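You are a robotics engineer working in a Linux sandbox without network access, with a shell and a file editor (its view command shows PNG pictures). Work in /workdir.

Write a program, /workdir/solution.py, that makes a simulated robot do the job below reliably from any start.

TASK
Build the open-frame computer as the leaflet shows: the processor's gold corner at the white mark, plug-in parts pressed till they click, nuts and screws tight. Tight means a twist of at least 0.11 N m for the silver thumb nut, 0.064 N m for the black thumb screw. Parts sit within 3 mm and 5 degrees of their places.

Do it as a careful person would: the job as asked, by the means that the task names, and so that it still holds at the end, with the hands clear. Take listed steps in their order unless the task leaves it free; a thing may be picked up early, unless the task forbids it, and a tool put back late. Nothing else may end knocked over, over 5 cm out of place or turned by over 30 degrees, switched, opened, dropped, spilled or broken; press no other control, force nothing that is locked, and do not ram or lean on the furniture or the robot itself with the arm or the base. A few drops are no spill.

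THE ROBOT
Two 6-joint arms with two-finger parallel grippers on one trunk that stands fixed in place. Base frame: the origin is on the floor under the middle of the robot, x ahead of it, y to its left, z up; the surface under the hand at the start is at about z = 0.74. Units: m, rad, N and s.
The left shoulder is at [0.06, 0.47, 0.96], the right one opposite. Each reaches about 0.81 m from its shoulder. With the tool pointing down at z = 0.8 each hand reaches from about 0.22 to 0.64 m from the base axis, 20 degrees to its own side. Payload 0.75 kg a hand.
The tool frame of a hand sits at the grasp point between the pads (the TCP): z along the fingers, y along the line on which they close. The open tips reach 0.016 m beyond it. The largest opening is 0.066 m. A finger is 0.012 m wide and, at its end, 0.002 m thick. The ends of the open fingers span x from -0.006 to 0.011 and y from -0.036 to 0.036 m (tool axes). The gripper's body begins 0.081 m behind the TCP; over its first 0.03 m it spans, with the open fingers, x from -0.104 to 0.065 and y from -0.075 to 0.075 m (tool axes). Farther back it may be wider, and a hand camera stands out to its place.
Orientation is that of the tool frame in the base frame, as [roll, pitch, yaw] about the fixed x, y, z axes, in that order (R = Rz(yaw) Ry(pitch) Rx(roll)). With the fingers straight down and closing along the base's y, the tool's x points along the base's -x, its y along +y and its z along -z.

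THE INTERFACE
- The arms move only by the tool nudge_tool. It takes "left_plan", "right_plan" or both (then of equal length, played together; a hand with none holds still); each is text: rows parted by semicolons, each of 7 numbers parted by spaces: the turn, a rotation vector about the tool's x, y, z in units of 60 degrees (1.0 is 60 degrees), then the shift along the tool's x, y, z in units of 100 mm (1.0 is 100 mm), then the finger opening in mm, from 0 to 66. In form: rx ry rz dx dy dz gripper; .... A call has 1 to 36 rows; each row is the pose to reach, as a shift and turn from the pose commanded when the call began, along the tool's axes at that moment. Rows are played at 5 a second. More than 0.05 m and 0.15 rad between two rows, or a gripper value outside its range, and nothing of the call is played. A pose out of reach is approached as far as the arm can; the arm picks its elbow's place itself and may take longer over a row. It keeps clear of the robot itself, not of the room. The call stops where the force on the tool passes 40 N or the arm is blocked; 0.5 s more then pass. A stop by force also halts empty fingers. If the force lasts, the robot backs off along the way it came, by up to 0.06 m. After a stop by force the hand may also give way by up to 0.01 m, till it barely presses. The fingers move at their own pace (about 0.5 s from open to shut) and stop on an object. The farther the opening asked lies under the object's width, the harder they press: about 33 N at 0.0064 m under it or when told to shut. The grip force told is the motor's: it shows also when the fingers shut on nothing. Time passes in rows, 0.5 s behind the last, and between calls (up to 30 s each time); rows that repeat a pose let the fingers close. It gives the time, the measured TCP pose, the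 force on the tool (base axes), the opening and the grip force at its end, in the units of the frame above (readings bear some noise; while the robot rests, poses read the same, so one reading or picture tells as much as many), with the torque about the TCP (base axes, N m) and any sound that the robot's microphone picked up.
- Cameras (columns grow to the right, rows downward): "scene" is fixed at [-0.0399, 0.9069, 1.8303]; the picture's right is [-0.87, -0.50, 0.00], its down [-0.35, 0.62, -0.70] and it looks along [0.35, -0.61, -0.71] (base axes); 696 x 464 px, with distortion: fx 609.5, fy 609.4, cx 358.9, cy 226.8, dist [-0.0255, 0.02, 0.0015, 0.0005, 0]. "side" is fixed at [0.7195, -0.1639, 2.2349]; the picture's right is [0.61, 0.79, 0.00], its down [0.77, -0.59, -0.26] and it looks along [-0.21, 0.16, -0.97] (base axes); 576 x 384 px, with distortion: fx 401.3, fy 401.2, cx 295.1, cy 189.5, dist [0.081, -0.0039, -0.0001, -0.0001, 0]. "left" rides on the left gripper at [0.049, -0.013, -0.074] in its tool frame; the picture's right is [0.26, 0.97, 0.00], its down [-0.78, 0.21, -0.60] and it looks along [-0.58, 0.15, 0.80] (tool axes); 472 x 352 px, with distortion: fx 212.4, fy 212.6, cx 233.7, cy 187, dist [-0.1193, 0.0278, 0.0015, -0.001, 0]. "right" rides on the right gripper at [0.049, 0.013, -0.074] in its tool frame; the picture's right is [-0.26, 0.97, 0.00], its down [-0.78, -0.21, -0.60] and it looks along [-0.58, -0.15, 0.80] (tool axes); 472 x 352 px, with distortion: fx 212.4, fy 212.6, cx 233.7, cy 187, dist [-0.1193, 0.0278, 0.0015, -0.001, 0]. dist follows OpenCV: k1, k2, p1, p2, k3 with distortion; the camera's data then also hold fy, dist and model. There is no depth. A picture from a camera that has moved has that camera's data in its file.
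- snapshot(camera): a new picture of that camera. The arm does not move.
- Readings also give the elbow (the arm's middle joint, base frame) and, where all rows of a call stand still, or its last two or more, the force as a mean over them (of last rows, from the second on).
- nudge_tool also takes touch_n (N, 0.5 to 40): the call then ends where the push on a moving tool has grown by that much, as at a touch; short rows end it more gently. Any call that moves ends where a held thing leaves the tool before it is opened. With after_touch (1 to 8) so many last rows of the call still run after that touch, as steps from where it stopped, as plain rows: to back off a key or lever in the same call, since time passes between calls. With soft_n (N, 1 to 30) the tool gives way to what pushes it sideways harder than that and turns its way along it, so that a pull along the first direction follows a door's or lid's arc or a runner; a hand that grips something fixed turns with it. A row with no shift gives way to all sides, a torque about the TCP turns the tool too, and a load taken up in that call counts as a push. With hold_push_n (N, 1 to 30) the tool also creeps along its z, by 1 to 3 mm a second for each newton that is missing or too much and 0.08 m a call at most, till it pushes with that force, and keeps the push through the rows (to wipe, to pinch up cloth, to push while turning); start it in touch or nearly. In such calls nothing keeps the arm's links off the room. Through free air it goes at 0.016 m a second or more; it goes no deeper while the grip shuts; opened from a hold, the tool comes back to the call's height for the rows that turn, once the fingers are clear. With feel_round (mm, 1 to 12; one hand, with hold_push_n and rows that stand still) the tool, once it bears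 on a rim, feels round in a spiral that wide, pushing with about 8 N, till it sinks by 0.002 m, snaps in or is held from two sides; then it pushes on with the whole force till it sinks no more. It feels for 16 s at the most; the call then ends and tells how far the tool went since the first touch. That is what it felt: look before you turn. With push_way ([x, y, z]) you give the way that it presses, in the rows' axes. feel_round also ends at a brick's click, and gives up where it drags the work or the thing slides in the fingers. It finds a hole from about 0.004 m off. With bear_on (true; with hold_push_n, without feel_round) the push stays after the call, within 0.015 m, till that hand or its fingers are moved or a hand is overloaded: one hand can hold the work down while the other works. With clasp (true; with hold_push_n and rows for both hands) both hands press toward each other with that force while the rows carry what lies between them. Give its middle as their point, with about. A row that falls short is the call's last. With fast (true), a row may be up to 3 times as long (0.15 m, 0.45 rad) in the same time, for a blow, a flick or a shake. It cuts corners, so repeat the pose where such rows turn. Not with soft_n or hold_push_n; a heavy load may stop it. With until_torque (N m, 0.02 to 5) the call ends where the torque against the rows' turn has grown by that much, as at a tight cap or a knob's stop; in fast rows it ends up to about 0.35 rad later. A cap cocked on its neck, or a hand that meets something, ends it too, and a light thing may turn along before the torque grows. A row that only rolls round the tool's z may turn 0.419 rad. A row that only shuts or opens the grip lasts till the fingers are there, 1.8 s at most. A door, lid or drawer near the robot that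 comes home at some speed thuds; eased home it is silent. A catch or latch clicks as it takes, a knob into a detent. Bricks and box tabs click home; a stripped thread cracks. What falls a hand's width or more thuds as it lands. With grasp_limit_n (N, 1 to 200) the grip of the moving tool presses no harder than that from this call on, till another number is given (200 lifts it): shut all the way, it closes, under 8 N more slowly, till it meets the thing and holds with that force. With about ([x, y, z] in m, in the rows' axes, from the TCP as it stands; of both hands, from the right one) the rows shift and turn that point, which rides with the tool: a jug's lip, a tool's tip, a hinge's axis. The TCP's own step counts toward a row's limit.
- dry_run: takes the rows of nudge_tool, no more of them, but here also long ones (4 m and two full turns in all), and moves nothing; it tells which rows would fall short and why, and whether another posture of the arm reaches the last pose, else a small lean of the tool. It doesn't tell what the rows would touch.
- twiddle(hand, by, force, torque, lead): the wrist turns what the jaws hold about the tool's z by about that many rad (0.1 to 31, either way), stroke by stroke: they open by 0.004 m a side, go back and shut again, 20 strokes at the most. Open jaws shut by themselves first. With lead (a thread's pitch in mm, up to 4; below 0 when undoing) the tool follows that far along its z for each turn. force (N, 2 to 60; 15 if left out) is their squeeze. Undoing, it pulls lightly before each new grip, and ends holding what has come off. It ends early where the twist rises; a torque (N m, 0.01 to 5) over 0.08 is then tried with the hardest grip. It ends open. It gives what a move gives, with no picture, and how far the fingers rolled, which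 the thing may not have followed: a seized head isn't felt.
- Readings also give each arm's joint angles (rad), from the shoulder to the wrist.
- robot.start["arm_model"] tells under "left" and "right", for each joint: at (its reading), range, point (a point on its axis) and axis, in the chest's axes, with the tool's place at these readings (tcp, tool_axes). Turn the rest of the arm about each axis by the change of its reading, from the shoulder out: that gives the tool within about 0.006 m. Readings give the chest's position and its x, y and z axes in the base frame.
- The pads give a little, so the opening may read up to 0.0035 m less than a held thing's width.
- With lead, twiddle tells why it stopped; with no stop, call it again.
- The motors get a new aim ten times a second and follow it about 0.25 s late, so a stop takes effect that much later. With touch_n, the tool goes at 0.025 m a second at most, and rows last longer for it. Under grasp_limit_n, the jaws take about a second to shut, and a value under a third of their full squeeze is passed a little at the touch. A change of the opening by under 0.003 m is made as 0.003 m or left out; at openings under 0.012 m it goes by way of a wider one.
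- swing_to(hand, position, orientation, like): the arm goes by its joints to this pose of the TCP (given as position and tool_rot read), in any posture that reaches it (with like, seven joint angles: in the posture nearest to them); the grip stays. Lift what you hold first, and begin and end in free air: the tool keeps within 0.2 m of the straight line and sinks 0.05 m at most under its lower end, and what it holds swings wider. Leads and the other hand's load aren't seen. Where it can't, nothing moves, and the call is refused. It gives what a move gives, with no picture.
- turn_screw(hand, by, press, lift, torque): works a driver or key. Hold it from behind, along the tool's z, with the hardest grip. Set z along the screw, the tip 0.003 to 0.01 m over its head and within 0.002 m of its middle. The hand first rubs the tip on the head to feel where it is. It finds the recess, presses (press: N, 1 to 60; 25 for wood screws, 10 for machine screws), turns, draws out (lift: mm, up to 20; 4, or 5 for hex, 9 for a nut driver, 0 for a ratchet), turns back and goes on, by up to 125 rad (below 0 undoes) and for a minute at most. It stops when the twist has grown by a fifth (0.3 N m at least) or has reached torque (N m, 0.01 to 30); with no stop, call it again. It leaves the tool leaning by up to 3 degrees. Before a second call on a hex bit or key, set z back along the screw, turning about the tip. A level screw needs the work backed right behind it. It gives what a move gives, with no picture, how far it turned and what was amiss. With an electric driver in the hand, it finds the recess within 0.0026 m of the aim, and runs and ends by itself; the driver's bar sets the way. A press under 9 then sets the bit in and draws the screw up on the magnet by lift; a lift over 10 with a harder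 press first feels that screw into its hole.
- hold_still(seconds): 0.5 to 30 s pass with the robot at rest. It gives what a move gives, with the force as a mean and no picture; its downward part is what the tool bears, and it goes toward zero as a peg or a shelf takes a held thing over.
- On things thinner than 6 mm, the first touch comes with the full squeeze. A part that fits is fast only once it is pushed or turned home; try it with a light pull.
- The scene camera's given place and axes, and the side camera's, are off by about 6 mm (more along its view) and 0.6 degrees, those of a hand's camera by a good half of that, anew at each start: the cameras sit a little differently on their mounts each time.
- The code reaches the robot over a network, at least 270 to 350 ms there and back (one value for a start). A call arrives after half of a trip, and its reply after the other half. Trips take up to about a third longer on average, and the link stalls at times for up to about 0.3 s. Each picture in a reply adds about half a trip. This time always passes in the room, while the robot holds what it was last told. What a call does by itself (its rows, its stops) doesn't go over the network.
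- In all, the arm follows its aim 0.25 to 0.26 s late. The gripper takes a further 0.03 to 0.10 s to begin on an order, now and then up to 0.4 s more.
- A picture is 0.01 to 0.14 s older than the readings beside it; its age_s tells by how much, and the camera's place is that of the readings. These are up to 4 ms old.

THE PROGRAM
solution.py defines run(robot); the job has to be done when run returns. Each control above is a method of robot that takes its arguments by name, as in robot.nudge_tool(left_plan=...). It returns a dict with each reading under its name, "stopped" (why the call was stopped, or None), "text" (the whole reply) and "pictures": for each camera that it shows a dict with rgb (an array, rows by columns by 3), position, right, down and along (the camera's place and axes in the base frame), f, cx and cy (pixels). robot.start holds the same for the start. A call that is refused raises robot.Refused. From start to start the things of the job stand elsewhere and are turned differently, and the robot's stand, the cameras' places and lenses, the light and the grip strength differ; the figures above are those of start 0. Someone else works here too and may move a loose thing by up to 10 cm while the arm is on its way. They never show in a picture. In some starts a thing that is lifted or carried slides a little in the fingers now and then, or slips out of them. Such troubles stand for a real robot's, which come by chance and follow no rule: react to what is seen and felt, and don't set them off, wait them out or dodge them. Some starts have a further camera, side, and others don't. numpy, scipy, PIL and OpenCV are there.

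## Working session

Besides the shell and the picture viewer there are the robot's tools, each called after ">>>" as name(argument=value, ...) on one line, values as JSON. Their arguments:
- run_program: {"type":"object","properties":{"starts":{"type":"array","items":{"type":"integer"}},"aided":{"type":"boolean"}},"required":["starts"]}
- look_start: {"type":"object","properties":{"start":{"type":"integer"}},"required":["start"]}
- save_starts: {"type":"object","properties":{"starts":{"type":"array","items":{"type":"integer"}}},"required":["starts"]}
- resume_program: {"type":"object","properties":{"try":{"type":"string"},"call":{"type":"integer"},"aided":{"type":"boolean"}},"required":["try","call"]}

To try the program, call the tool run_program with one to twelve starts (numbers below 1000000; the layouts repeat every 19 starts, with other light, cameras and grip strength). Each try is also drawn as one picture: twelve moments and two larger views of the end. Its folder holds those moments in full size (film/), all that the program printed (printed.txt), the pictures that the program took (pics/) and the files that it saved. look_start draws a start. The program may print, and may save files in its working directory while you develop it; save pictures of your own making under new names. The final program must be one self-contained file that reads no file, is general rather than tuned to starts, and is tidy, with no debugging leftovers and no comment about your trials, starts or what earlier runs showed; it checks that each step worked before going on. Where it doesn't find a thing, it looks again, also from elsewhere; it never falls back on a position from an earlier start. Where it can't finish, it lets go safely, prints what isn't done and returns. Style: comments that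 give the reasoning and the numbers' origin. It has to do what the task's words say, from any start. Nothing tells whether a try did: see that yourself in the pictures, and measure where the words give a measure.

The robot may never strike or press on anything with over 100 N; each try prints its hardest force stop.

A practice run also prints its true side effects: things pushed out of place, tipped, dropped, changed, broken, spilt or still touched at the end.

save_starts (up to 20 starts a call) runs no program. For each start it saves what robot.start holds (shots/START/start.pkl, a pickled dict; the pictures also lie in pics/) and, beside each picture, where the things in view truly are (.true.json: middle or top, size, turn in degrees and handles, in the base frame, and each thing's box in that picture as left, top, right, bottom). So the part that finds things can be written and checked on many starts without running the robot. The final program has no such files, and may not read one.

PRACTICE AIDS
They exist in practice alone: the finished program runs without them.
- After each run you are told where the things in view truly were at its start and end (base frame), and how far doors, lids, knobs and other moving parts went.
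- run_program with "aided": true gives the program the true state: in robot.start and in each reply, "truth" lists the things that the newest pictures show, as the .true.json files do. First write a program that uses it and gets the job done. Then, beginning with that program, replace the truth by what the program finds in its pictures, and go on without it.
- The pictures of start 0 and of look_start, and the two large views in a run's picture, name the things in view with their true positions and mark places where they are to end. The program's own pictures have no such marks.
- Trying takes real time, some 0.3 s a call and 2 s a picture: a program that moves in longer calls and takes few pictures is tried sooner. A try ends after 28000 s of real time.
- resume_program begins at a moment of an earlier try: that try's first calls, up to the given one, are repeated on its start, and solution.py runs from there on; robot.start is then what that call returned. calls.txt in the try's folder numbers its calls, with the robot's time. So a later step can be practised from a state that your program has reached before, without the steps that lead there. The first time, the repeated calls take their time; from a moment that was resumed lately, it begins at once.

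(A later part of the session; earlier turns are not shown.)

```bash
cd /workdir; cat src/c_parts.py src/f_arm.py
```

```text
# ----------------------------------------------------------------------------------------------
# The things. Sizes (mm) are measured from close pictures. Each is drawn as it stands in the
# finished computer: x away from the robot, the cards' rail toward -y, the origin at its foot.
# ----------------------------------------------------------------------------------------------

def slot(length, inner, outer, top):
    """A white slot along y."""
    return fence('white', inner, length - 2, outer - inner, (18.7, top)) + box('grey', inner, length - 2, (18.7, 20.7))


def crosswise(solids):
    return [(points[:, [1, 0, 2]], material) for points, material in solids]


def bracket(y):
    """A card's metal end plate, and the tab on it whose screw hole lies at y."""
    return placed(box('metal', (-1.8, 18.2), (-9.5, 12.5), (104.5, 106)) + box('metal', (-1.8, 18.2), (12.5, 13.5), (8.4, 106))
                  + rod('black', (8.1, 0), 2.8, (104.4, 106.1), sides=12), (0, y, 0))


def fan_housing(sides=24):
    """A square with a round hole, cut into convex pieces."""
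    a = np.arange(sides + 1) * 2 * np.pi / sides
    way = np.c_[np.cos(a), np.sin(a)]
    inner, outer = way * 43.1 + (0, 46), way / np.abs(way).max(1, keepdims=True) * 46 + (0, 46)
    return sum((prism('white', [*inner[k:k + 2], *outer[k:k + 2]], (-12.5, 12.5), axis=0) for k in range(sides)), [])


def cradle(thickness):
    """Two posts that hold a card upright, and the bar that it stands on."""
    return (box('mat', (-7.2, -4.3), 6, (6, 43)) + box('mat', (thickness + 1, thickness + 4), 6, (6, 43))
            + box('mat', (-1, thickness), 6, (6, 19.7)))


# The frame's origin lies on the table under the middle of the processor's socket.
FRAME = Shape(
    box('metal', (-78.9, 183), (-139.8, 184.4), (0, 8.8)) + box('board', (-69.2, 173), (-101.4, 141.5), (10.4, 18.7))
    + box('grey', 23.5, 23.5, (18.7, 21.2)) + box('gold', 17.8, 17.8, (21.2, 21.4))
    + mirrored(box('white', (20.7, 23.6), (11.7, 23.6), (21.2, 24)) + box('white', (11.7, 20.7), (20.7, 23.6), (21.2, 24)), 0, 1)
    + mirrored(rod('metal', (0, 44), 5.4, (18.7, 23.6)) + rod('metal', (0, 44), 1.9, (23, 36.7), sides=12), 1)
    + prism('white', [(-39, 39), (-21.1, 39), (-39, 21.1)], (18.7, 18.9))
    + placed(rod('white', (-43.9, 30), 2.8, (18.7, 23.8), sides=12) + box('grey', (-62.7, -52.7), (25, 35.1), (18.7, 23.8)),
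             *[(0, -13 * k, 0) for k in range(7)])
    + placed(box('blue', 11.1, 39.6, (18.7, 21.3))
             + mirrored(box('black', 14.4, (41.2, 43.3), (18.7, 24.7))
                        + mirrored(box('black', (11.5, 14.4), (30, 41.2), (18.7, 24.7)), 0), 1), (53, 0, 0))
    + placed(slot(48, 2.8, 4.3, 25.8), (90, -8, 0)) + placed(slot(16.1, 2.8, 4.3, 25.8), (153, -39.8, 0))
    + placed(crosswise(slot(69.3, 2, 4.5, 24.7)) + mirrored(box('white', (67.2, 69.8), 1.2, (18.7, 33.9)), 0),
             (5, 92.2, 0), (5, 118.2, 0))
    + box('metal', (114.6, 155.1), (85.2, 125.2), (18.7, 23.3)) + box('metal', (-62, 44.9), (-102.7, -81.6), (18.7, 45.6))
    + placed(fence('black', 36.3, 4.7, 3.6, (9, 29.4)), (115, 166.1, 0))
    + box('metal', (67, 183), (-128.5, -106.7), (111.3, 123))
    + placed(box('metal', 5.7, 6.5, (9, 111.3)), (74, -117.6, 0), (176.8, -117.6, 0))
    + placed(rod('black', (0, -116.6), 2, (123, 123.1), sides=12), (98, 0, 0), (160.5, 0, 0))
    + placed(rod('white', (0, 0), 3.4, (18.7, 19.2), sides=12), *itertools.product((-62.8, 69.8, 166.7), (-69.8, 135.1), [0])))

LEFT_TRAY = Shape(
    box('mat', 150, 115, (0, 6)) + placed(box('mat', 12, 12, (6, 14)), (-115, 55, 0))
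    + placed(fence('mat', 13.8, 47.6, 2.2, (6, 17.2)), (10, 50, 0)) + placed(fence('mat', 17.8, 18.5, 2, (6, 13)), (114.5, 50, 0))
    + placed(fence('mat', 36.5, 4.8, 2, (6, 26.4)), (100, -75, 0))
    + placed(mirrored(box('mat', 14.5, (41.5, 43.5), (6, 9)) + mirrored(box('mat', (12.5, 14.5), (31, 41.5), (6, 9)), 0), 1), (-55, 55, 0))
    + placed(fence('mat', 68.8, 1.8, 1.8, (6, 15.2)), (-50, -40, 0), (-50, -88, 0)))

RIGHT_TRAY = Shape(
    box('mat', 150, 115, (0, 6)) + placed(box('mat', 11.8, 34.8, (6, 17)), (-115.8, -55, 0))
    + placed(rod('mat', (0, 0), 1.6, (6, 13.5), sides=8), (-120, 85, 0), (-120, 35, 0))
    + placed(box('mat', 16, 30, (6, 14)), (-50, 45, 0))
    + placed(cradle(12.6), (20.1, -59.8, 0), (20.1, 25.5, 0)) + placed(cradle(33.9), (90.6, -56.9, 0), (90.6, 82.8, 0)))

PROCESSOR = Shape(
    box('board', 20, 20, (0, 1.8)) + prism('gold', [(-20, 20), (-20, 10), (-10, 20)], (0.5, 1.9))
    + prism('metal', [(17.1, 17.1), (17.1, -17.1), (-17.1, -17.1), (-17.1, 10.4), (-10.4, 17.1)], (1.6, 5)))

SOCKET_FRAME = Shape(mirrored(box('red', (18.5, 27), 55, (0, 6)), 0)
                     + mirrored(box('red', 18.5, (18.5, 55), (0, 6)) + rod('black', (0, 44), 2.6, (5, 6.1), sides=12), 1))

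NUT = Shape(rod('metal', (0, 0), 8.9, (4, 14)) + rod('metal', (0, 0), 5.1, (0.1, 4), end_radius=8.9)
            + rod('black', (0, 0), 2, (0, 14.1), sides=12))

SHIELD = Shape(box('gold', 11, 40, (0, 5.5)) + placed(box('gold', 1, 40, (5.5, 13)), *[(5 * k, 0, 0) for k in range(-2, 3)]))

MEMORY = Shape(box('board', 66.6, 0.8, (0, 35.3)) + box('navy', 62.1, 3.5, (9.4, 39.3)) + box('white', 51, 3.4, (39.3, 39.5)))

COOLER = Shape(
    box('fins', 22, 46, (34, 119)) + box('grey', 22, 46, (119, 120.5)) + box('copper', 17, 17, (0, 12))
    + placed(mirrored(rod('copper', (0, 26), 3, (120.5, 122), sides=12) + rod('copper', (0, 26), 2.8, (22.6, 34), sides=8)
                      + prism('copper', [(14, 12), (15.2, 10.5), (28.8, 22.6), (23.2, 24.6)], (-2.8, 2.8), axis=0), 1),
             (-11, 0, 0), (0, 0, 0), (11, 0, 0))
    + mirrored(box('black', (-51, -12), (46.5, 49.5), (28, 63)) + box('black', (-51, -22), (36, 46.5), (28, 31))
               + box('black', (-51, -49), (39, 46.5), (31, 63)), 1))

FAN = Shape(fan_housing() + rod('white', (0, 46), 16.9, (-11.3, 12.5), axis=0) + rod('sky', (0, 46), 42, (-6.2, 2.5), axis=0))

SOUND_CARD = Shape(bracket(-76.8) + box('teal', (-2.8, -0.8), (-57.4, 47.9), (16.7, 79)) + box('gold', 0.85, 12.5, (0, 8.6))
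                   + box('black', 0.8, (-63.3, 49.6), (8.6, 80.5)) + box('teal', (0.8, 12.4), (-60.6, 49.6), (13, 80.5)))

GRAPHICS_CARD = Shape(
    bracket(-108.6) + box('orange', (-3, -0.8), (-89.4, 74.6), (16.8, 104.8)) + box('black', 0.8, (-95.1, 75.5), (8.6, 106))
    + box('orange', (0.8, 33.6), (-92.2, 75.5), (12.8, 105.5)) + box('gold', 0.85, 45, (0, 8.6))
    + rod('black', (0, 59.3), 39.9, (30, 33.7), axis=0, sides=24) + rod('orange', (0, 59.3), 15.3, (30, 33.9), axis=0))

SCREW = Shape(rod('black', (0, 0), 6.8, (13.4, 23)) + rod('black', (0, 0), 4, (9.4, 13.4), sides=12)
              + rod('metal', (0, 0), 1.9, (0.2, 9.4), sides=12))

DISK = Shape(box('purple', 35, 3.5, (0, 100)) + box('white', 27.6, 3.6, (37.2, 88.5)))

# Two bystanders that are tall enough to be in the way: an A3 sheet that leans back by 30 degrees, and a cloth.
LEAFLET = Shape(prism('white', [(0, 0), (148, 257), (152, 255), (150, 0)], (-212, 212), axis=1))
CLOTH = Shape(rod('teal', (0, 0), 105, (0, 45)) + rod('teal', (0, 0), 105, (45, 90), end_radius=60))

# In the base frame: the table, and the plate that the arms stand on with their two pedestals.
TABLE_TOP = Shape(box('wood', (200, 1050), 800, (700, 740)))
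STAND = Shape(box('hand', (-50, 188), 640, (740, 832))
              + mirrored(rod('hand', (60, 470), 110, (832, 850)) + rod('hand', (60, 470), 65, (850, 990)), 1))

# The hand in its tool frame; the finger is drawn shut, on the +y side.
FINGER = ([(np.array([(-1.1, 0, 16), (9.3, 0, 16), (-1.1, 0.2, 16), (9.3, 0.2, 16), (-22.9, 6, -45), (26.5, 6, -45),
                      (20.6, 28.7, -45), (-19, 28.7, -45)]), 'hand')]
          + rod('hand', (16.7, -51.4), 11.5, (6.1, 24.7), axis=1) + box('hand', (-23, 22), (6.5, 25), (-81, -45)))
TIP = Z * 16 * MM
PAD = box('hand', (-6, 10), (0, 3), (8, 16))
BODY = Shape(box('hand', (-20, 25), 76, (-104, -80)) + box('hand', (25, 68), 30, (-100, -70))
             + box('hand', (-32, 17), 22, (-130, -82)) + box('hand', (-110, -32), 27, (-138, -95))
             + rod('hand', (0, 0), 33, (-230, -130), sides=8))


@functools.lru_cache(maxsize=8)
def fingers(opening_mm):
    return Shape(mirrored(placed(FINGER, (0, opening_mm / 2, 0)), 1))


# hand is the hand's pose in the part's frame as it shuts, carried the same once the part is off the table.
Grip = collections.namedtuple('Grip', 'hand carried width price')


def pinch(point, across, width, way=-Z, swing=45, beyond=6, price=0.0):
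    """Grips on a point (mm) that close along across, and come along way or up to swing degrees off it.

    The tips reach beyond mm past the point.
    """
    grips = []
    for angle, side in itertools.product(np.arange(-swing, swing + 1, 7.5), (1, -1)):
        y, z = side * unit(across), turn(unit(across) * angle * DEG) @ unit(way)
        hand = pose(np.c_[np.cross(y, z), y, z], np.array(point) * MM) @ at(0, 0, beyond - 16)
        if beyond == 0:  # Then it is the corners of a leaning hand's tips that come down to the point.
            hand = moved(hand, -unit(way) * max(np.array([-6, 6]) * (hand[:3, 0] @ unit(way))) * MM)
        grips.append(Grip(hand, hand, width * MM, price + (angle / 40) ** 2))
    return grips


def round_grips(height, width, beyond):
    """Grips on the thick end of a nut or screw: from all sides when it stands, and to 5.2 mm under its axis when it lies."""
    standing = [grip._replace(hand=hand, carried=hand) for grip in pinch((0, 0, height), X, width, swing=30, beyond=beyond)
                for hand in pose(rz(np.arange(0, 180, 15))) @ grip.hand]
    return standing + [grip for way in (X, -X) for grip in pinch(way * 5.2 + Z * height, Y, width, way, 60, 0)]


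def dangling(point, centre, across, width, ways, beyond, leans=(0,)):
    """Grips so far from the centre of mass that the part swings down under them when it is lifted.

    On a thin tab the hand may also lean out of its plane.
    """
    down = np.subtract(centre, point) * (1 - np.abs(across))
    hung = itertools.cycle(pinch(point, across, width, down, 0, beyond))
    grips = zip((grip for way in ways for grip in pinch(point, across, width, way, 45, beyond, 1.0)), hung)
    return [Grip(turned(grip.hand, grip.hand[:3, 0] * lean * DEG, np.array(point) * MM), last.hand, grip.width,
                 grip.price + (lean / 15) ** 2) for grip, last in grips for lean in leans]


class Part:
    """A kind of thing.

    rests are its own directions that may point up when it lies loose, stands those in which it
    may be set down to change the grip, and likes the turns that leave it as it was.
    """

    def __init__(self, shape, mass=0.0, rests=(Z,), stands=(Z,), centre=None, grips=(), likes=(), round=False):
        self.shape, self.mass, self.loose, self.round = shape, mass, mass > 0, round
        self.rests, self.stands, self.grips = np.array(rests), stands, grips
        self.centre = shape.centre if centre is None else np.array(centre) * MM
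        self.likes = np.array([np.eye(4), *(turned(np.eye(4), w, shape.centre) for w in likes)])

    def cloud(self):
        return self.shape.cloud(max(3 * MM, self.shape.radius / 11))


HALF_TURN = [Z * np.pi]
PARTS = {
    'frame': Part(FRAME), 'left tray': Part(LEFT_TRAY), 'right tray': Part(RIGHT_TRAY),
    'leaflet': Part(LEAFLET), 'cloth': Part(CLOTH, round=True),
    'processor': Part(PROCESSOR, 0.03, grips=pinch((0, 0, 1.4), X, 37, beyond=0) + pinch((0, 0, 1.4), Y, 37, beyond=0)),
    'socket frame': Part(SOCKET_FRAME, 0.03, grips=pinch((0, 0, 3), X, 54, beyond=4) + pinch((0, 0, 1.4), X, 54, beyond=0, price=1),
                         likes=HALF_TURN),
    'nut': Part(NUT, 0.02, stands=(Z, X), centre=(0, 0, 8), grips=round_grips(8.8, 17.4, 4), round=True),
    'heat shield': Part(SHIELD, 0.03, (Z, X), grips=pinch((0, 0, 8), X, 22, beyond=4), likes=HALF_TURN),
    'memory': Part(MEMORY, 0.04, (Z, Y), (), grips=pinch((0, 0, 28), Y, 7, beyond=10), likes=HALF_TURN),
    'cooler': Part(COOLER, 0.3, (unit([0.89, 0, -0.45]), Z, Y, -Y, -X, -Z, unit([0.64, 0, 0.77])), (Y, -Y, -Z, Z), (0, 0, 68),
                   pinch((0, 0, 100), X, 44, beyond=12) + pinch((0, 0, 50), X, 44, Z, 30, 12, 0.5)
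                   + pinch((0, 20, 84), X, 44, -Y, 45, 12, 0.5) + pinch((0, -20, 84), X, 44, Y, 45, 12, 0.5)
                   + dangling((0, 0, 5), (0, 0, 68), Y, 34, [unit([-1, 0, 0.5])], 5)),
    'fan': Part(FAN, 0.08, (Z, X, -X), grips=pinch((0, 0, 88), X, 25, beyond=4), likes=[X * np.pi / 2 * k for k in (1, 2, 3)]),
    'sound card': Part(SOUND_CARD, 0.1, (Z, X, -X, -Y), (-Y,), (5, -10, 48), pinch((4.8, -5, 64), X, 15.2, beyond=12)
                       + dangling((8.5, -77.5, 105.2), (5, -10, 48), Z, 1.5, [X, -X], 5, (-20, 0, 20))),
    'graphics card': Part(GRAPHICS_CARD, 0.3, (X, -X, Z, -Y, unit([1, 0, 1]), unit([-1, 0, 1]), unit([-1, 0, 2])), (-Y,), (15, -10, 58),
                          pinch((15.3, -8, 85), X, 36.6, beyond=12) + pinch((15.3, -32, 82), X, 36.6, beyond=12, price=0.5)
                          + dangling((8.5, -109.3, 105.2), (15, -10, 58), Z, 1.5, [X, -X], 5, (-20, 0, 20))),
    'screw': Part(SCREW, 0.01, stands=(X,), centre=(0, 0, 17), grips=round_grips(18, 14, 3), round=True),
    'disk': Part(DISK, 0.06, (Z, Y), (), grips=pinch((0, 0, 82), Y, 7, beyond=12), likes=HALF_TURN)}


# ----------------------------------------------------------------------------------------------
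# An arm: its kinematics, where its hand truly is, and how to make its soft joints go somewhere.
# ----------------------------------------------------------------------------------------------

class Trouble(Exception):
    """A step did not work."""


class Stopped(Trouble):
    """A move ended early."""


class Link:
    """Passes calls on to the robot, and keeps count of the catches that it hears take and let go."""

    def __init__(self, robot):
        self.robot, self.start, self.clicks, self.pops = robot, robot.start, 0, 0

    def call(self, control, **arguments):
        try:
            reply = getattr(self.robot, control)(**arguments)
        except self.robot.Refused as refusal:
            raise Trouble(f'the robot refused a move: {refusal}') from refusal
        heard = str(reply.get('heard'))
        self.clicks += heard.count('snap') + heard.count('click')
        self.pops += heard.count('pop')
        return reply


class Arm:
    # From robot.start['arm_model']: the upper arm is 0.3 m long with a 0.0595 m crank, the forearm
    # 0.3 m, and the TCP lies 0.2 m beyond the wrist. The joints are waist, shoulder, elbow, forearm
    # roll, wrist bend and wrist roll.
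    UPPER, CRANK, FORE, HAND = np.hypot(0.0595, 0.3), np.arctan2(0.0595, 0.3), 0.3, 0.2
    OPEN = 66 * MM
    # Their ranges, less a margin; the elbow and the wrist are also kept from going straight.
    LOW = np.array([-1.9, -1.7, 0.5, -2.95, 0.25, -2.95])
    HIGH = np.array([1.9, 1.15, 2.9, 2.95, 2.1, 2.95])
    # Measured on the joints (rad): how far each gives for 1 N m, and the half width of its friction.
    # The signs let the joints' shares of a wobble largely cancel at the hand.
    GIVE = np.array([9, 7, 9, 25, 22, 55]) * 1e-3
    FRICTION = np.array([8, 18, -18, -10, 10, -10]) * 1e-3
    # Fitted to the rest positions across the workspace: each joint's sag for the upper arm, forearm and hand.
    SAG = np.array([[0, 52, 0, 0, 0, 0], [0, 43, 37, 0, 0, 0], [0, 3, 4, 8.5, 6.7, 0]]) * 1e-3

    def __init__(self, link, side, belief):
        self.link, self.side, self.belief = link, side, belief
        self.sign = 1 if side == 'left' else -1
        self.shoulder = np.array([0.06, 0.47 * self.sign, 0.96])
        self.held, self.reply = None, link.start
        self.q = self.ik(self.reading())
        self.width, self.opening = link.start[side + '_width'], self.OPEN
        # The readings are off mainly by a steady angle at each joint; the rest changes with the posture.
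        self.offsets = belief.new(np.zeros(6), np.diag((np.array([1.2, 1.2, 1.2, 2.5, 1.8, 2.5]) * DEG) ** 2))
        self.rest = belief.new(np.zeros(6), REST)
        self.mount = belief.new(inv(self.reading()) @ camera_pose(link.start['pictures'][side]), spread(3, 0.4))
        self.command = self.fk(self.q - self.sag(self.q))

    def links(self, q):
        """For joint angles: the turns of the waist, the forearm, the rolled forearm and the tool; the elbow, the wrist."""
        q = np.moveaxis(q, -1, 0)
        waist = spin(2, q[0])
        fore = waist @ spin(1, q[1] + q[2])
        rolled = fore @ spin(2, q[3])
        elbow = self.shoulder + (waist @ spin(1, q[1] + self.CRANK))[..., 2] * self.UPPER
        return waist, fore, rolled, rolled @ spin(1, q[4]) @ spin(2, q[5]), elbow, elbow + fore[..., 2] * self.FORE

    def fk(self, q):
        *_, tool, _, wrist = self.links(q)
        return pose(tool, wrist + tool[..., 2] * self.HAND)

    def ik(self, T):
        """The elbow-up posture; a pose out of reach gets a straight elbow, which is outside LOW."""
        w = T[..., :3, 3] - T[..., :3, 2] * self.HAND - self.shoulder
        bend = np.arccos(np.clip(((w ** 2).sum(-1) - self.UPPER ** 2 - self.FORE ** 2) / (2 * self.UPPER * self.FORE), -1, 1))
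        heading = np.arctan2(w[..., 1], w[..., 0])
        lean = (np.arctan2(np.hypot(w[..., 0], w[..., 1]), w[..., 2])
                - np.arctan2(self.FORE * np.sin(bend), self.UPPER + self.FORE * np.cos(bend)))
        M = (spin(2, heading) @ spin(1, lean + bend)).swapaxes(-1, -2) @ T[..., :3, :3]
        return np.stack([heading, lean - self.CRANK, bend + self.CRANK, np.arctan2(M[..., 1, 2], M[..., 0, 2]),
                         np.arccos(np.clip(M[..., 2, 2], -1, 1)), np.arctan2(M[..., 2, 1], -M[..., 2, 0])], -1)

    def jacobian(self, q):
        waist, fore, rolled, tool, elbow, wrist = self.links(q)
        axes = np.array([Z, waist[:, 1], waist[:, 1], fore[:, 2], rolled[:, 1], tool[:, 2]])
        levers = wrist + tool[:, 2] * self.HAND - [self.shoulder, self.shoulder, elbow, wrist, wrist, wrist]
        return np.vstack([np.cross(axes, levers).T, axes.T])

    def leeway(self, q):
        return np.minimum(q - self.LOW, self.HIGH - q).min(-1)

    def reading(self):
        return pose(Rotation.from_euler('xyz', self.reply[self.side + '_tool_rot']).as_matrix(),
                    self.reply[self.side + '_position'])

    def hand_at(self, q):
        """Where the hand truly is when the joints read q."""
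        return changed(self.fk(q + self.offsets.value), self.rest.value)

    def joints_for(self, hand):
        return self.ik(changed(hand, -self.rest.value)) - self.offsets.value

    @property
    def hand(self):
        return self.hand_at(self.q)

    @property
    def tip(self):
        return apply(self.hand, TIP)

    def errors(self, q):
        """How the hand's true pose depends on the filter's errors."""
        return self.jacobian(q) @ self.offsets.J + self.rest.J

    def carried(self, estimate, q):
        """The same for something that rides with the hand."""
        R = self.hand_at(q)[:3, :3]
        return lever(R @ estimate.value[:3, 3]) @ self.errors(q) + both(R) @ estimate.J

    def take(self, reply):
        """Takes in new readings. The unsteady part of the error is a new one after some 0.15 m or 0.6 rad."""
        before, self.reply = self.fk(self.q), reply
        self.q, self.width = self.ik(self.reading()), reply[self.side + '_width']
        step = change(before, self.reading())
        kept = np.exp(-norm(step[:3]) / 0.15 - norm(step[3:]) / 0.6)
        self.belief.redefine(self.rest, self.rest.value * kept, self.rest.J * kept, REST * (1 - kept ** 2))
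        if self.held:
            self.belief.loosen(self.held.estimate, spread(0.5, 0.7) * (1 - kept))

    def sag(self, q):
        """How far the joints rest beyond their command, under the weight of the arm and of what it holds."""
        *_, tool, elbow, wrist = self.links(q)
        J = self.jacobian(q)
        moments = np.cross([elbow - self.shoulder, wrist - elbow, tool[:, 2]], -Z) @ J[3:]
        sag = (self.SAG * moments).sum(0)
        if self.held:
            weight = -Z * 9.81 * self.held.part.mass
            arm = tool @ apply(self.held.estimate.value, self.held.part.centre)
            sag += self.GIVE * (J.T @ np.r_[weight, np.cross(arm, weight)])
        return sag

    def wobbling(self, rows, size, fade=6):
        """The rows with a wobble that fades out after them. It shakes each joint to the middle of its friction."""
        sizes = np.r_[np.ones(len(rows)), 1 - np.arange(1, fade + 1) / fade] * size
        return [*rows, *[rows[-1]] * fade] + self.FRICTION * (sizes * (-1) ** np.arange(len(sizes)))[:, None]

    def resync(self, share=1.0):
        """After a wobble in free air the joints rest at their command plus the sag, which tells what the command is."""
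        self.command = changed(self.command, share * change(self.command, self.fk(self.q - self.sag(self.q))))

    def play(self, joints, opening=None, **options):
        """Sends commanded joint angles as rows, 36 to a call."""
        self.opening = self.opening if opening is None else opening
        poses = [self.command]
        for T in self.fk(np.array(joints)):
            back = change(T, poses[-1])
            count = 1 + int(max(norm(back[:3]) / 0.049, norm(back[3:]) / 0.148))  # the longest row allowed
            poses += list(changed(T, np.arange(count)[::-1, None] / count * back))
        poses = np.array(poses[1:])
        for first in range(0, len(poses), 36):
            steps = inv(self.command) @ poses[first:first + 36]
            self.send(turn_of(steps[:, :3, :3]), steps[:, :3, 3], **options)

    def roll(self, angle, opening, step=0.41, **options):
        """Brings the fingers to an opening, then turns the wrist alone, by up to step in a row."""
        self.opening = opening
        turns = np.linspace(0, angle, int(abs(angle) / step) + 2)[:, None] * Z
        self.send(turns, 0 * turns, **options)

    def send(self, turns, shifts, **options):
        rows = np.c_[turns / (60 * DEG), shifts / 0.1, [round(self.opening / MM, 2)] * len(turns)]
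        plan = '; '.join(' '.join(f'{number:.6f}' for number in row) for row in rows)
        self.take(self.link.call('nudge_tool', **{self.side + '_plan': plan}, **options))
        self.command = self.command @ pose(turn(turns[-1]), shifts[-1])
        if self.reply['stopped']:
            self.command = self.reading()
            raise Stopped(self.reply['stopped'])

    def hover(self):
        """Asks for just the pose that the arm is in, so that it pushes on nothing."""
        self.play([self.q - self.sag(self.q)])
```

```bash
cd /workdir; cat src/g_bench.py src/h_moves.py
```

```text
# ----------------------------------------------------------------------------------------------
# The bench: what lies where, as the hands' cameras have seen it.
# ----------------------------------------------------------------------------------------------

class Thing:
    """Its estimate is a pose in the tool frame while an arm holds it, on its base once it is built in, else in the base frame."""

    def __init__(self, name, belief):
        self.name, self.kind, self.estimate = name, name.rstrip(' 12'), belief.new(np.eye(4), 0)
        self.part, self.found, self.arm, self.base = PARTS[self.kind], False, None, None

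    @property
    def T(self):
        return (self.arm.hand if self.arm else self.base.T if self.base else np.eye(4)) @ self.estimate.value

    @property
    def J(self):
        if self.base:
            R = self.base.T[:3, :3]
            return lever(R @ self.estimate.value[:3, 3]) @ self.base.J + both(R) @ self.estimate.J
        return self.arm.carried(self.estimate, self.arm.q) if self.arm else self.estimate.J

    @property
    def centre(self):
        return apply(self.T, self.part.centre)


class Bench:
    def __init__(self, robot):
        self.link, self.belief = Link(robot), Filter()
        self.arms = [Arm(self.link, side, self.belief) for side in ('left', 'right')]
        names = [kind + number for kind in PARTS for number in ((' 1', ' 2') if kind in ('nut', 'memory', 'screw') else ('',))]
        self.things = {name: Thing(name, self.belief) for name in names}

    def other(self, arm):
        return self.arms[arm is self.arms[0]]

    def view(self, arm, picture=None):
        view = View(picture or self.link.call('snapshot', camera=arm.side)['pictures'][arm.side])
        view.arm, view.q, view.postures = arm, arm.q, [(each, each.q, each.width) for each in self.arms]
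        return self.refresh(view)

    def refresh(self, view):
        """Gives a view the latest poses: of its camera, and of every known shape but its own hand's body."""
        view.T = view.arm.hand_at(view.q) @ view.arm.mount.value
        view.scene = {'table': (TABLE_TOP, np.eye(4)), 'stand': (STAND, np.eye(4))}
        view.scene.update({name: (thing.part.shape, thing.T) for name, thing in self.things.items() if thing.found})
        for arm, q, width in view.postures:
            view.scene[arm.side + ' fingers'] = (fingers(round(width / MM * 2) / 2), arm.hand_at(q))
            if arm is not view.arm:
                view.scene['other hand'] = (BODY, arm.hand_at(q))
        return view

    def fit(self, view, name, J):
        """Fits a shape whose pose has the errors J; returns the fit and the means to take it into the filter."""
        T = self.refresh(view).scene[name][1]
        carry = lever(T[:3, 3] - view.T[:3, 3])
        J = J - carry @ view.arm.carried(view.arm.mount, view.q)
        # The filter no longer holds the unsteady error of a hand that has moved on since the picture.
        cov = self.belief.doubt(J) + FIT + (0 if view.q is view.arm.q else 2 * carry @ REST @ carry.T)
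        fit = Fit(view, name, T, cov)
        return fit, lambda: self.belief.update(J, cov, change(T, fit.T), fit.info)

    def track(self, thing, view, least=0.16):
        """Corrects a thing's pose by a view, if it fits there; returns the fit."""
        fit, accept = self.fit(view, thing.name, thing.J)
        if fit.quality > least:
            accept()
        return fit

    def track_fingers(self, view):
        """The fingers in a hand's own picture tell how its camera sits."""
        fit, accept = self.fit(view, view.arm.side + ' fingers', view.arm.errors(view.q))
        if fit.quality > 0.2:
            accept()
        return fit

    def put(self, thing, T, cov, J=None):
        """Says where a loose thing is."""
        thing.found, thing.base = True, None
        self.belief.redefine(thing.estimate, T, thing.estimate.J * 0 if J is None else J, cov)

    def put_on(self, thing, base, local, cov):
        """Says where a thing sits on its base; from here on it moves with that."""
        self.put(thing, local, cov)
        thing.base = base


# ----------------------------------------------------------------------------------------------
# Moving about: what is free, a way there, and rows that the soft joints follow closely.
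# ----------------------------------------------------------------------------------------------

LIMB = Shape(rod('hand', (0, 0), 38, (-30, 330), sides=8))


@functools.lru_cache(maxsize=8)
def hand_cloud(opening_mm):
    """Points on the hand, each with the room that it needs: the fingertips none, the far parts more."""
    finger = Shape(FINGER + PAD)
    tip, root = finger.cloud(4 * MM), finger.cloud(10 * MM)
    one = np.vstack([tip[tip[:, 2] > 0], root[root[:, 2] <= 0]]) + Y * opening_mm / 2 * MM
    points = np.vstack([one, one * [1, -1, 1], BODY.cloud(22 * MM)])
    return points, np.clip(-points[:, 2] * 0.06, 0, 8 * MM)


def effort(q):
    """A price for a posture: the arm is clumsy with a nearly straight elbow or wrist, and near its limits."""
    leeway = np.minimum(q - Arm.LOW, Arm.HIGH - q)
    return np.where(leeway.min(-1) > 0, np.exp(-np.maximum(leeway, 0) / 0.25) @ [1, 1, 1.5, 1, 1.5, 1], np.inf)


def travel(a, b):
    """About how many seconds lie between two postures."""
    return (np.abs(b - a) * [2.2, 2, 1.6, 1.4, 1.4, 1.4]).max(-1)


class Mover(Bench):
    SAFE = 18 * MM  # the room kept on the way, where the ends allow it

    def __init__(self, robot):
        super().__init__(robot)
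        self.floor = TABLE + 0.15  # nothing on the bench is taller; lowered once the bench has been seen

    def obstacles(self, arm, skip=(), other=True):
        found = [(STAND, np.eye(4))] + [(t.part.shape, t.T) for t in self.things.values() if t.found and t.arm is not arm and t not in skip]
        if other:
            other = self.other(arm)
            *_, elbow, wrist = other.links(other.q)
            found += [(BODY, other.hand), (fingers(round(other.width / MM)), other.hand),
                      *((LIMB, pose(aligning(Z, b - a), a)) for a, b in ((other.shoulder, elbow), (elbow, wrist)))]
        return found

    def room(self, points, needs, obstacles):
        """For each set of points: the least gap, less what each point needs, to the table and the obstacles."""
        flat = points.reshape(-1, 3).astype(np.float32)
        # There may be a wall beyond the ends of the stand.
        gap = np.minimum(np.minimum(flat[:, 2] - self.floor, 0.635 - np.abs(flat[:, 1])), Shape.REACH)
        for shape, T in obstacles:
            corners = apply(T, shape.outline)
            low, high = corners.min(0) - Shape.REACH, corners.max(0) + Shape.REACH
            near = np.nonzero(flat[:, 2] < high[2])[0]
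            near = near[((flat[near] > low) & (flat[near] < high)).all(1)]
            if len(near):
                gap[near] = np.minimum(gap[near], shape.gap(apply(inv(T), flat[near])))
        return (gap.reshape(points.shape[:-1]) - needs).min(-1)

    def hand_room(self, arm, q, opening, obstacles, load=None):
        """The same for the arm in each of these postures; load is more points that ride with the hand."""
        points, needs = hand_cloud(round(opening / MM))
        if load is not None:
            points, needs = np.vstack([points, load]), np.r_[needs, np.zeros(len(load))]
        points = apply(arm.hand_at(q), points)
        *_, elbow, wrist = arm.links(q)
        forearm = elbow[:, None] + np.linspace(0.3, 1, 8)[:, None] * (wrist - elbow)[:, None]
        # The hand must also miss its own upper arm.
        upper = (elbow - arm.shoulder)[:, None]
        offset = points[:, ::4] - arm.shoulder
        along = np.clip((offset * upper).sum(2, keepdims=True) / arm.UPPER ** 2, 0, 1)
        return np.minimum.reduce([self.room(points, needs, obstacles), self.room(forearm, 0, obstacles) * 3 - 60 * MM,
                                  np.linalg.norm(offset - along * upper, axis=2).min(1) - 60 * MM])

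    def path_room(self, arm, path):
        load = apply(arm.held.estimate.value, arm.held.part.cloud) if arm.held else None
        return self.hand_room(arm, path, arm.width, self.obstacles(arm), load)

    @staticmethod
    def through(postures, seconds=0.06):
        """Postures close together along straight lines in the joints."""
        return np.vstack([postures[:1]] + [np.linspace(a, b, int(travel(a, b) / seconds) + 2)[1:]
                                           for a, b in zip(postures, postures[1:])])

    def is_free(self, arm, postures, end_rooms, safe):
        for seconds in (0.35, 0.06):
            path = self.through(postures, seconds)
            gone = np.r_[0, np.cumsum(travel(path[:-1], path[1:]))]
            gained = np.maximum(np.array([gone, gone[-1] - gone]) - 0.25, 0) * 1.5 * safe
            wanted = np.minimum((end_rooms[:, None] + gained).min(0) - 2 * MM, safe)
            if (self.path_room(arm, path) < wanted).any():
                return False
        return True

    def rising(self, arm, q):
        """Postures 2 cm apart that take the hand up: aslant where something is close, and inward as far as the reach calls for."""
        heights, T = np.arange(0, 0.21, 0.02)[:, None, None], arm.fk(q)
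        inward = unit((arm.shoulder - T[:3, 3]) * [1, 1, 0]) * np.arange(0, 0.2, 0.005)[:, None]
        best = None
        for slant in (0 * X, *(rz(np.arange(0, 360, 45)) @ X / 2)):
            options = arm.ik(moved(T, Z * heights + slant * np.minimum(heights, 0.06) + inward))
            way = [q, *(np.clip(o[np.argmax(o[:, 2] > arm.LOW[2])], arm.LOW, arm.HIGH) for o in options[1:])]
            rooms = np.minimum(self.path_room(arm, self.through(way[:6], 0.08)[1:]), 12 * MM)
            if best is None or rooms.min() + rooms.mean() > best[0]:
                best = rooms.min() + rooms.mean(), way
            if (np.diff(rooms) > -0.5 * MM).all():
                break
        return best[1]

    def route(self, arm, goal):
        """Postures to pass on a free way to the goal: straight, else over the top, else by a random detour."""
        end_rooms = self.path_room(arm, np.array([arm.q, goal]))
        if self.is_free(arm, [arm.q, goal], end_rooms, self.SAFE):
            return [arm.q, goal]
        ups, downs = self.rising(arm, arm.q), self.rising(arm, goal)
        ways = [ups[:a + 1] + downs[b::-1] for a, b in itertools.product((0, 2, 4, 6, 10), repeat=2)]
        ways.sort(key=lambda way: travel(np.array(way[:-1]), np.array(way[1:])).sum())
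        for a, b in RANDOM.integers(11, size=(40, 2)):
            middle = (ups[a] + downs[b]) / 2 + RANDOM.normal(size=6) * [0.4, 0.3, 0.3, 0.5, 0.4, 0.5]
            ways.append([*ups[:a + 1], np.clip(middle, arm.LOW, arm.HIGH), *downs[b::-1]])
        for safe, way in itertools.product((self.SAFE, self.SAFE / 3, 0), ways):
            if self.is_free(arm, way, end_rooms, safe):
                return way
        raise Trouble('no free way for the arm')

    def follow(self, arm, path, speeds, opening=None, wobble=0):
        """Plays a fine path at these speeds (m a row). Each joint is led by its friction in the way that it goes."""
        poses = arm.fk(path)
        shift = np.linalg.norm(np.diff(poses[:, :3, 3], axis=0), axis=1)
        angle = np.linalg.norm(turn_of(poses[1:, :3, :3] @ poses[:-1, :3, :3].swapaxes(1, 2)), axis=1)
        time = np.maximum(np.maximum(shift / speeds, angle / np.minimum(0.11, speeds * 6)), travel(path[:-1], path[1:]) / 0.25)
        time = np.r_[0, np.cumsum(time + 1e-6)]
        ticks = np.linspace(0, time[-1], int(time[-1]) + 2)
        rows = np.stack([np.interp(ticks, time, joint) for joint in path.T], 1)
        lead = np.tanh(np.diff(rows, axis=0) / 1.5e-3) * np.abs(arm.FRICTION) * 0.75
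        rows = [q - arm.sag(q) for q in rows[1:]]
        if wobble:
            rows = arm.wobbling(rows, wobble)
        else:
            rows = [*(rows + lead), rows[-1] + lead[-1], rows[-1]]
        arm.play(rows, opening)

    def go(self, arm, goal, opening=None):
        """To a posture by a free way, slower where there is little room."""
        path = self.through(self.route(arm, goal))
        speeds = np.clip(self.path_room(arm, path)[1:] * 1.8, 10 * MM, 40 * MM)
        self.follow(arm, path, speeds, opening)

    def park(self, arm):
        """Folds an arm up over its own end of the bench."""
        goal = np.array([0.0, -0.55, 1.9, 0.0, 1.5, 0.0])
        if travel(arm.q, goal) > 0.1:
            self.go(arm, goal)

    def clear_for(self, arm, *places):
        """Takes the other arm away if it is near these places."""
        other = self.other(arm)
        if not other.held and min(norm((other.hand[:3, 3] - place)[:2]) for place in places) < 0.33:
            self.park(other)

    def note(self, *words):
        pass

    def slide(self, arm, hand, speed=12 * MM, opening=None, wobble=0):
        """Takes the hand straight to a pose."""
        step = change(arm.hand, hand)
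        shares = np.linspace(0, 1, 3 + int(norm(step[:3]) / (4 * MM) + norm(step[3:]) / 0.03))
        path = arm.joints_for(changed(arm.hand, shares[:, None] * step))
        if arm.leeway(path).min() < -0.15:
            raise Trouble('a straight move is out of reach')
        self.follow(arm, path, speed, opening, wobble)

    def viewpoint(self, arm, target, distance, elevations=(75, 60, 45), points=None, price=None, skip=None, avoid=()):
        """A posture that shows the target in the half of the picture that the fingers leave free."""
        azimuth, elevation, roll = (a.ravel() * DEG for a in np.meshgrid(np.arange(0, 360, 20), elevations, np.arange(0, 360, 20)))
        R = spin(2, azimuth) @ spin(1, np.pi / 2 + elevation) @ spin(2, roll)
        cameras = pose(R @ aligning([0, -0.25, 1], Z), target - R[..., 2] * distance)
        q = arm.joints_for(cameras @ inv(arm.mount.value))
        cost = effort(q) + 0.3 * travel(arm.q, q) + 0.3 * (elevations[0] * DEG - elevation) + (price(cameras) if price else 0)
        obstacles, best = self.obstacles(arm, [skip]), None
        order = np.argsort(cost)[:np.isfinite(cost).sum()]
        for first in range(0, len(order), 30):
            batch = order[first:first + 30]
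            for k in batch[self.hand_room(arm, q[batch], arm.OPEN, self.obstacles(arm) + list(avoid)) > 15 * MM]:
                hidden = 0 if points is None else self.hidden(cameras[k, :3, 3], points, obstacles)
                if best is None or cost[k] + 4 * hidden < best[0]:
                    best = cost[k] + 4 * hidden, q[k]
            if best and (best[0] < cost[batch[-1]] or first > 200):
                break
        if best is None:
            raise Trouble('no place to look from')
        return best[1]

    @staticmethod
    def hidden(eye, points, obstacles):
        """The share of the points that an eye cannot see."""
        covered = np.zeros(len(points), bool)
        for shape, T in obstacles:
            hit, depth, *_ = shape.cast(apply(inv(T), eye), (points - eye) @ T[:3, :3])
            covered[hit[depth < 0.96]] = True
        return covered.mean()
```

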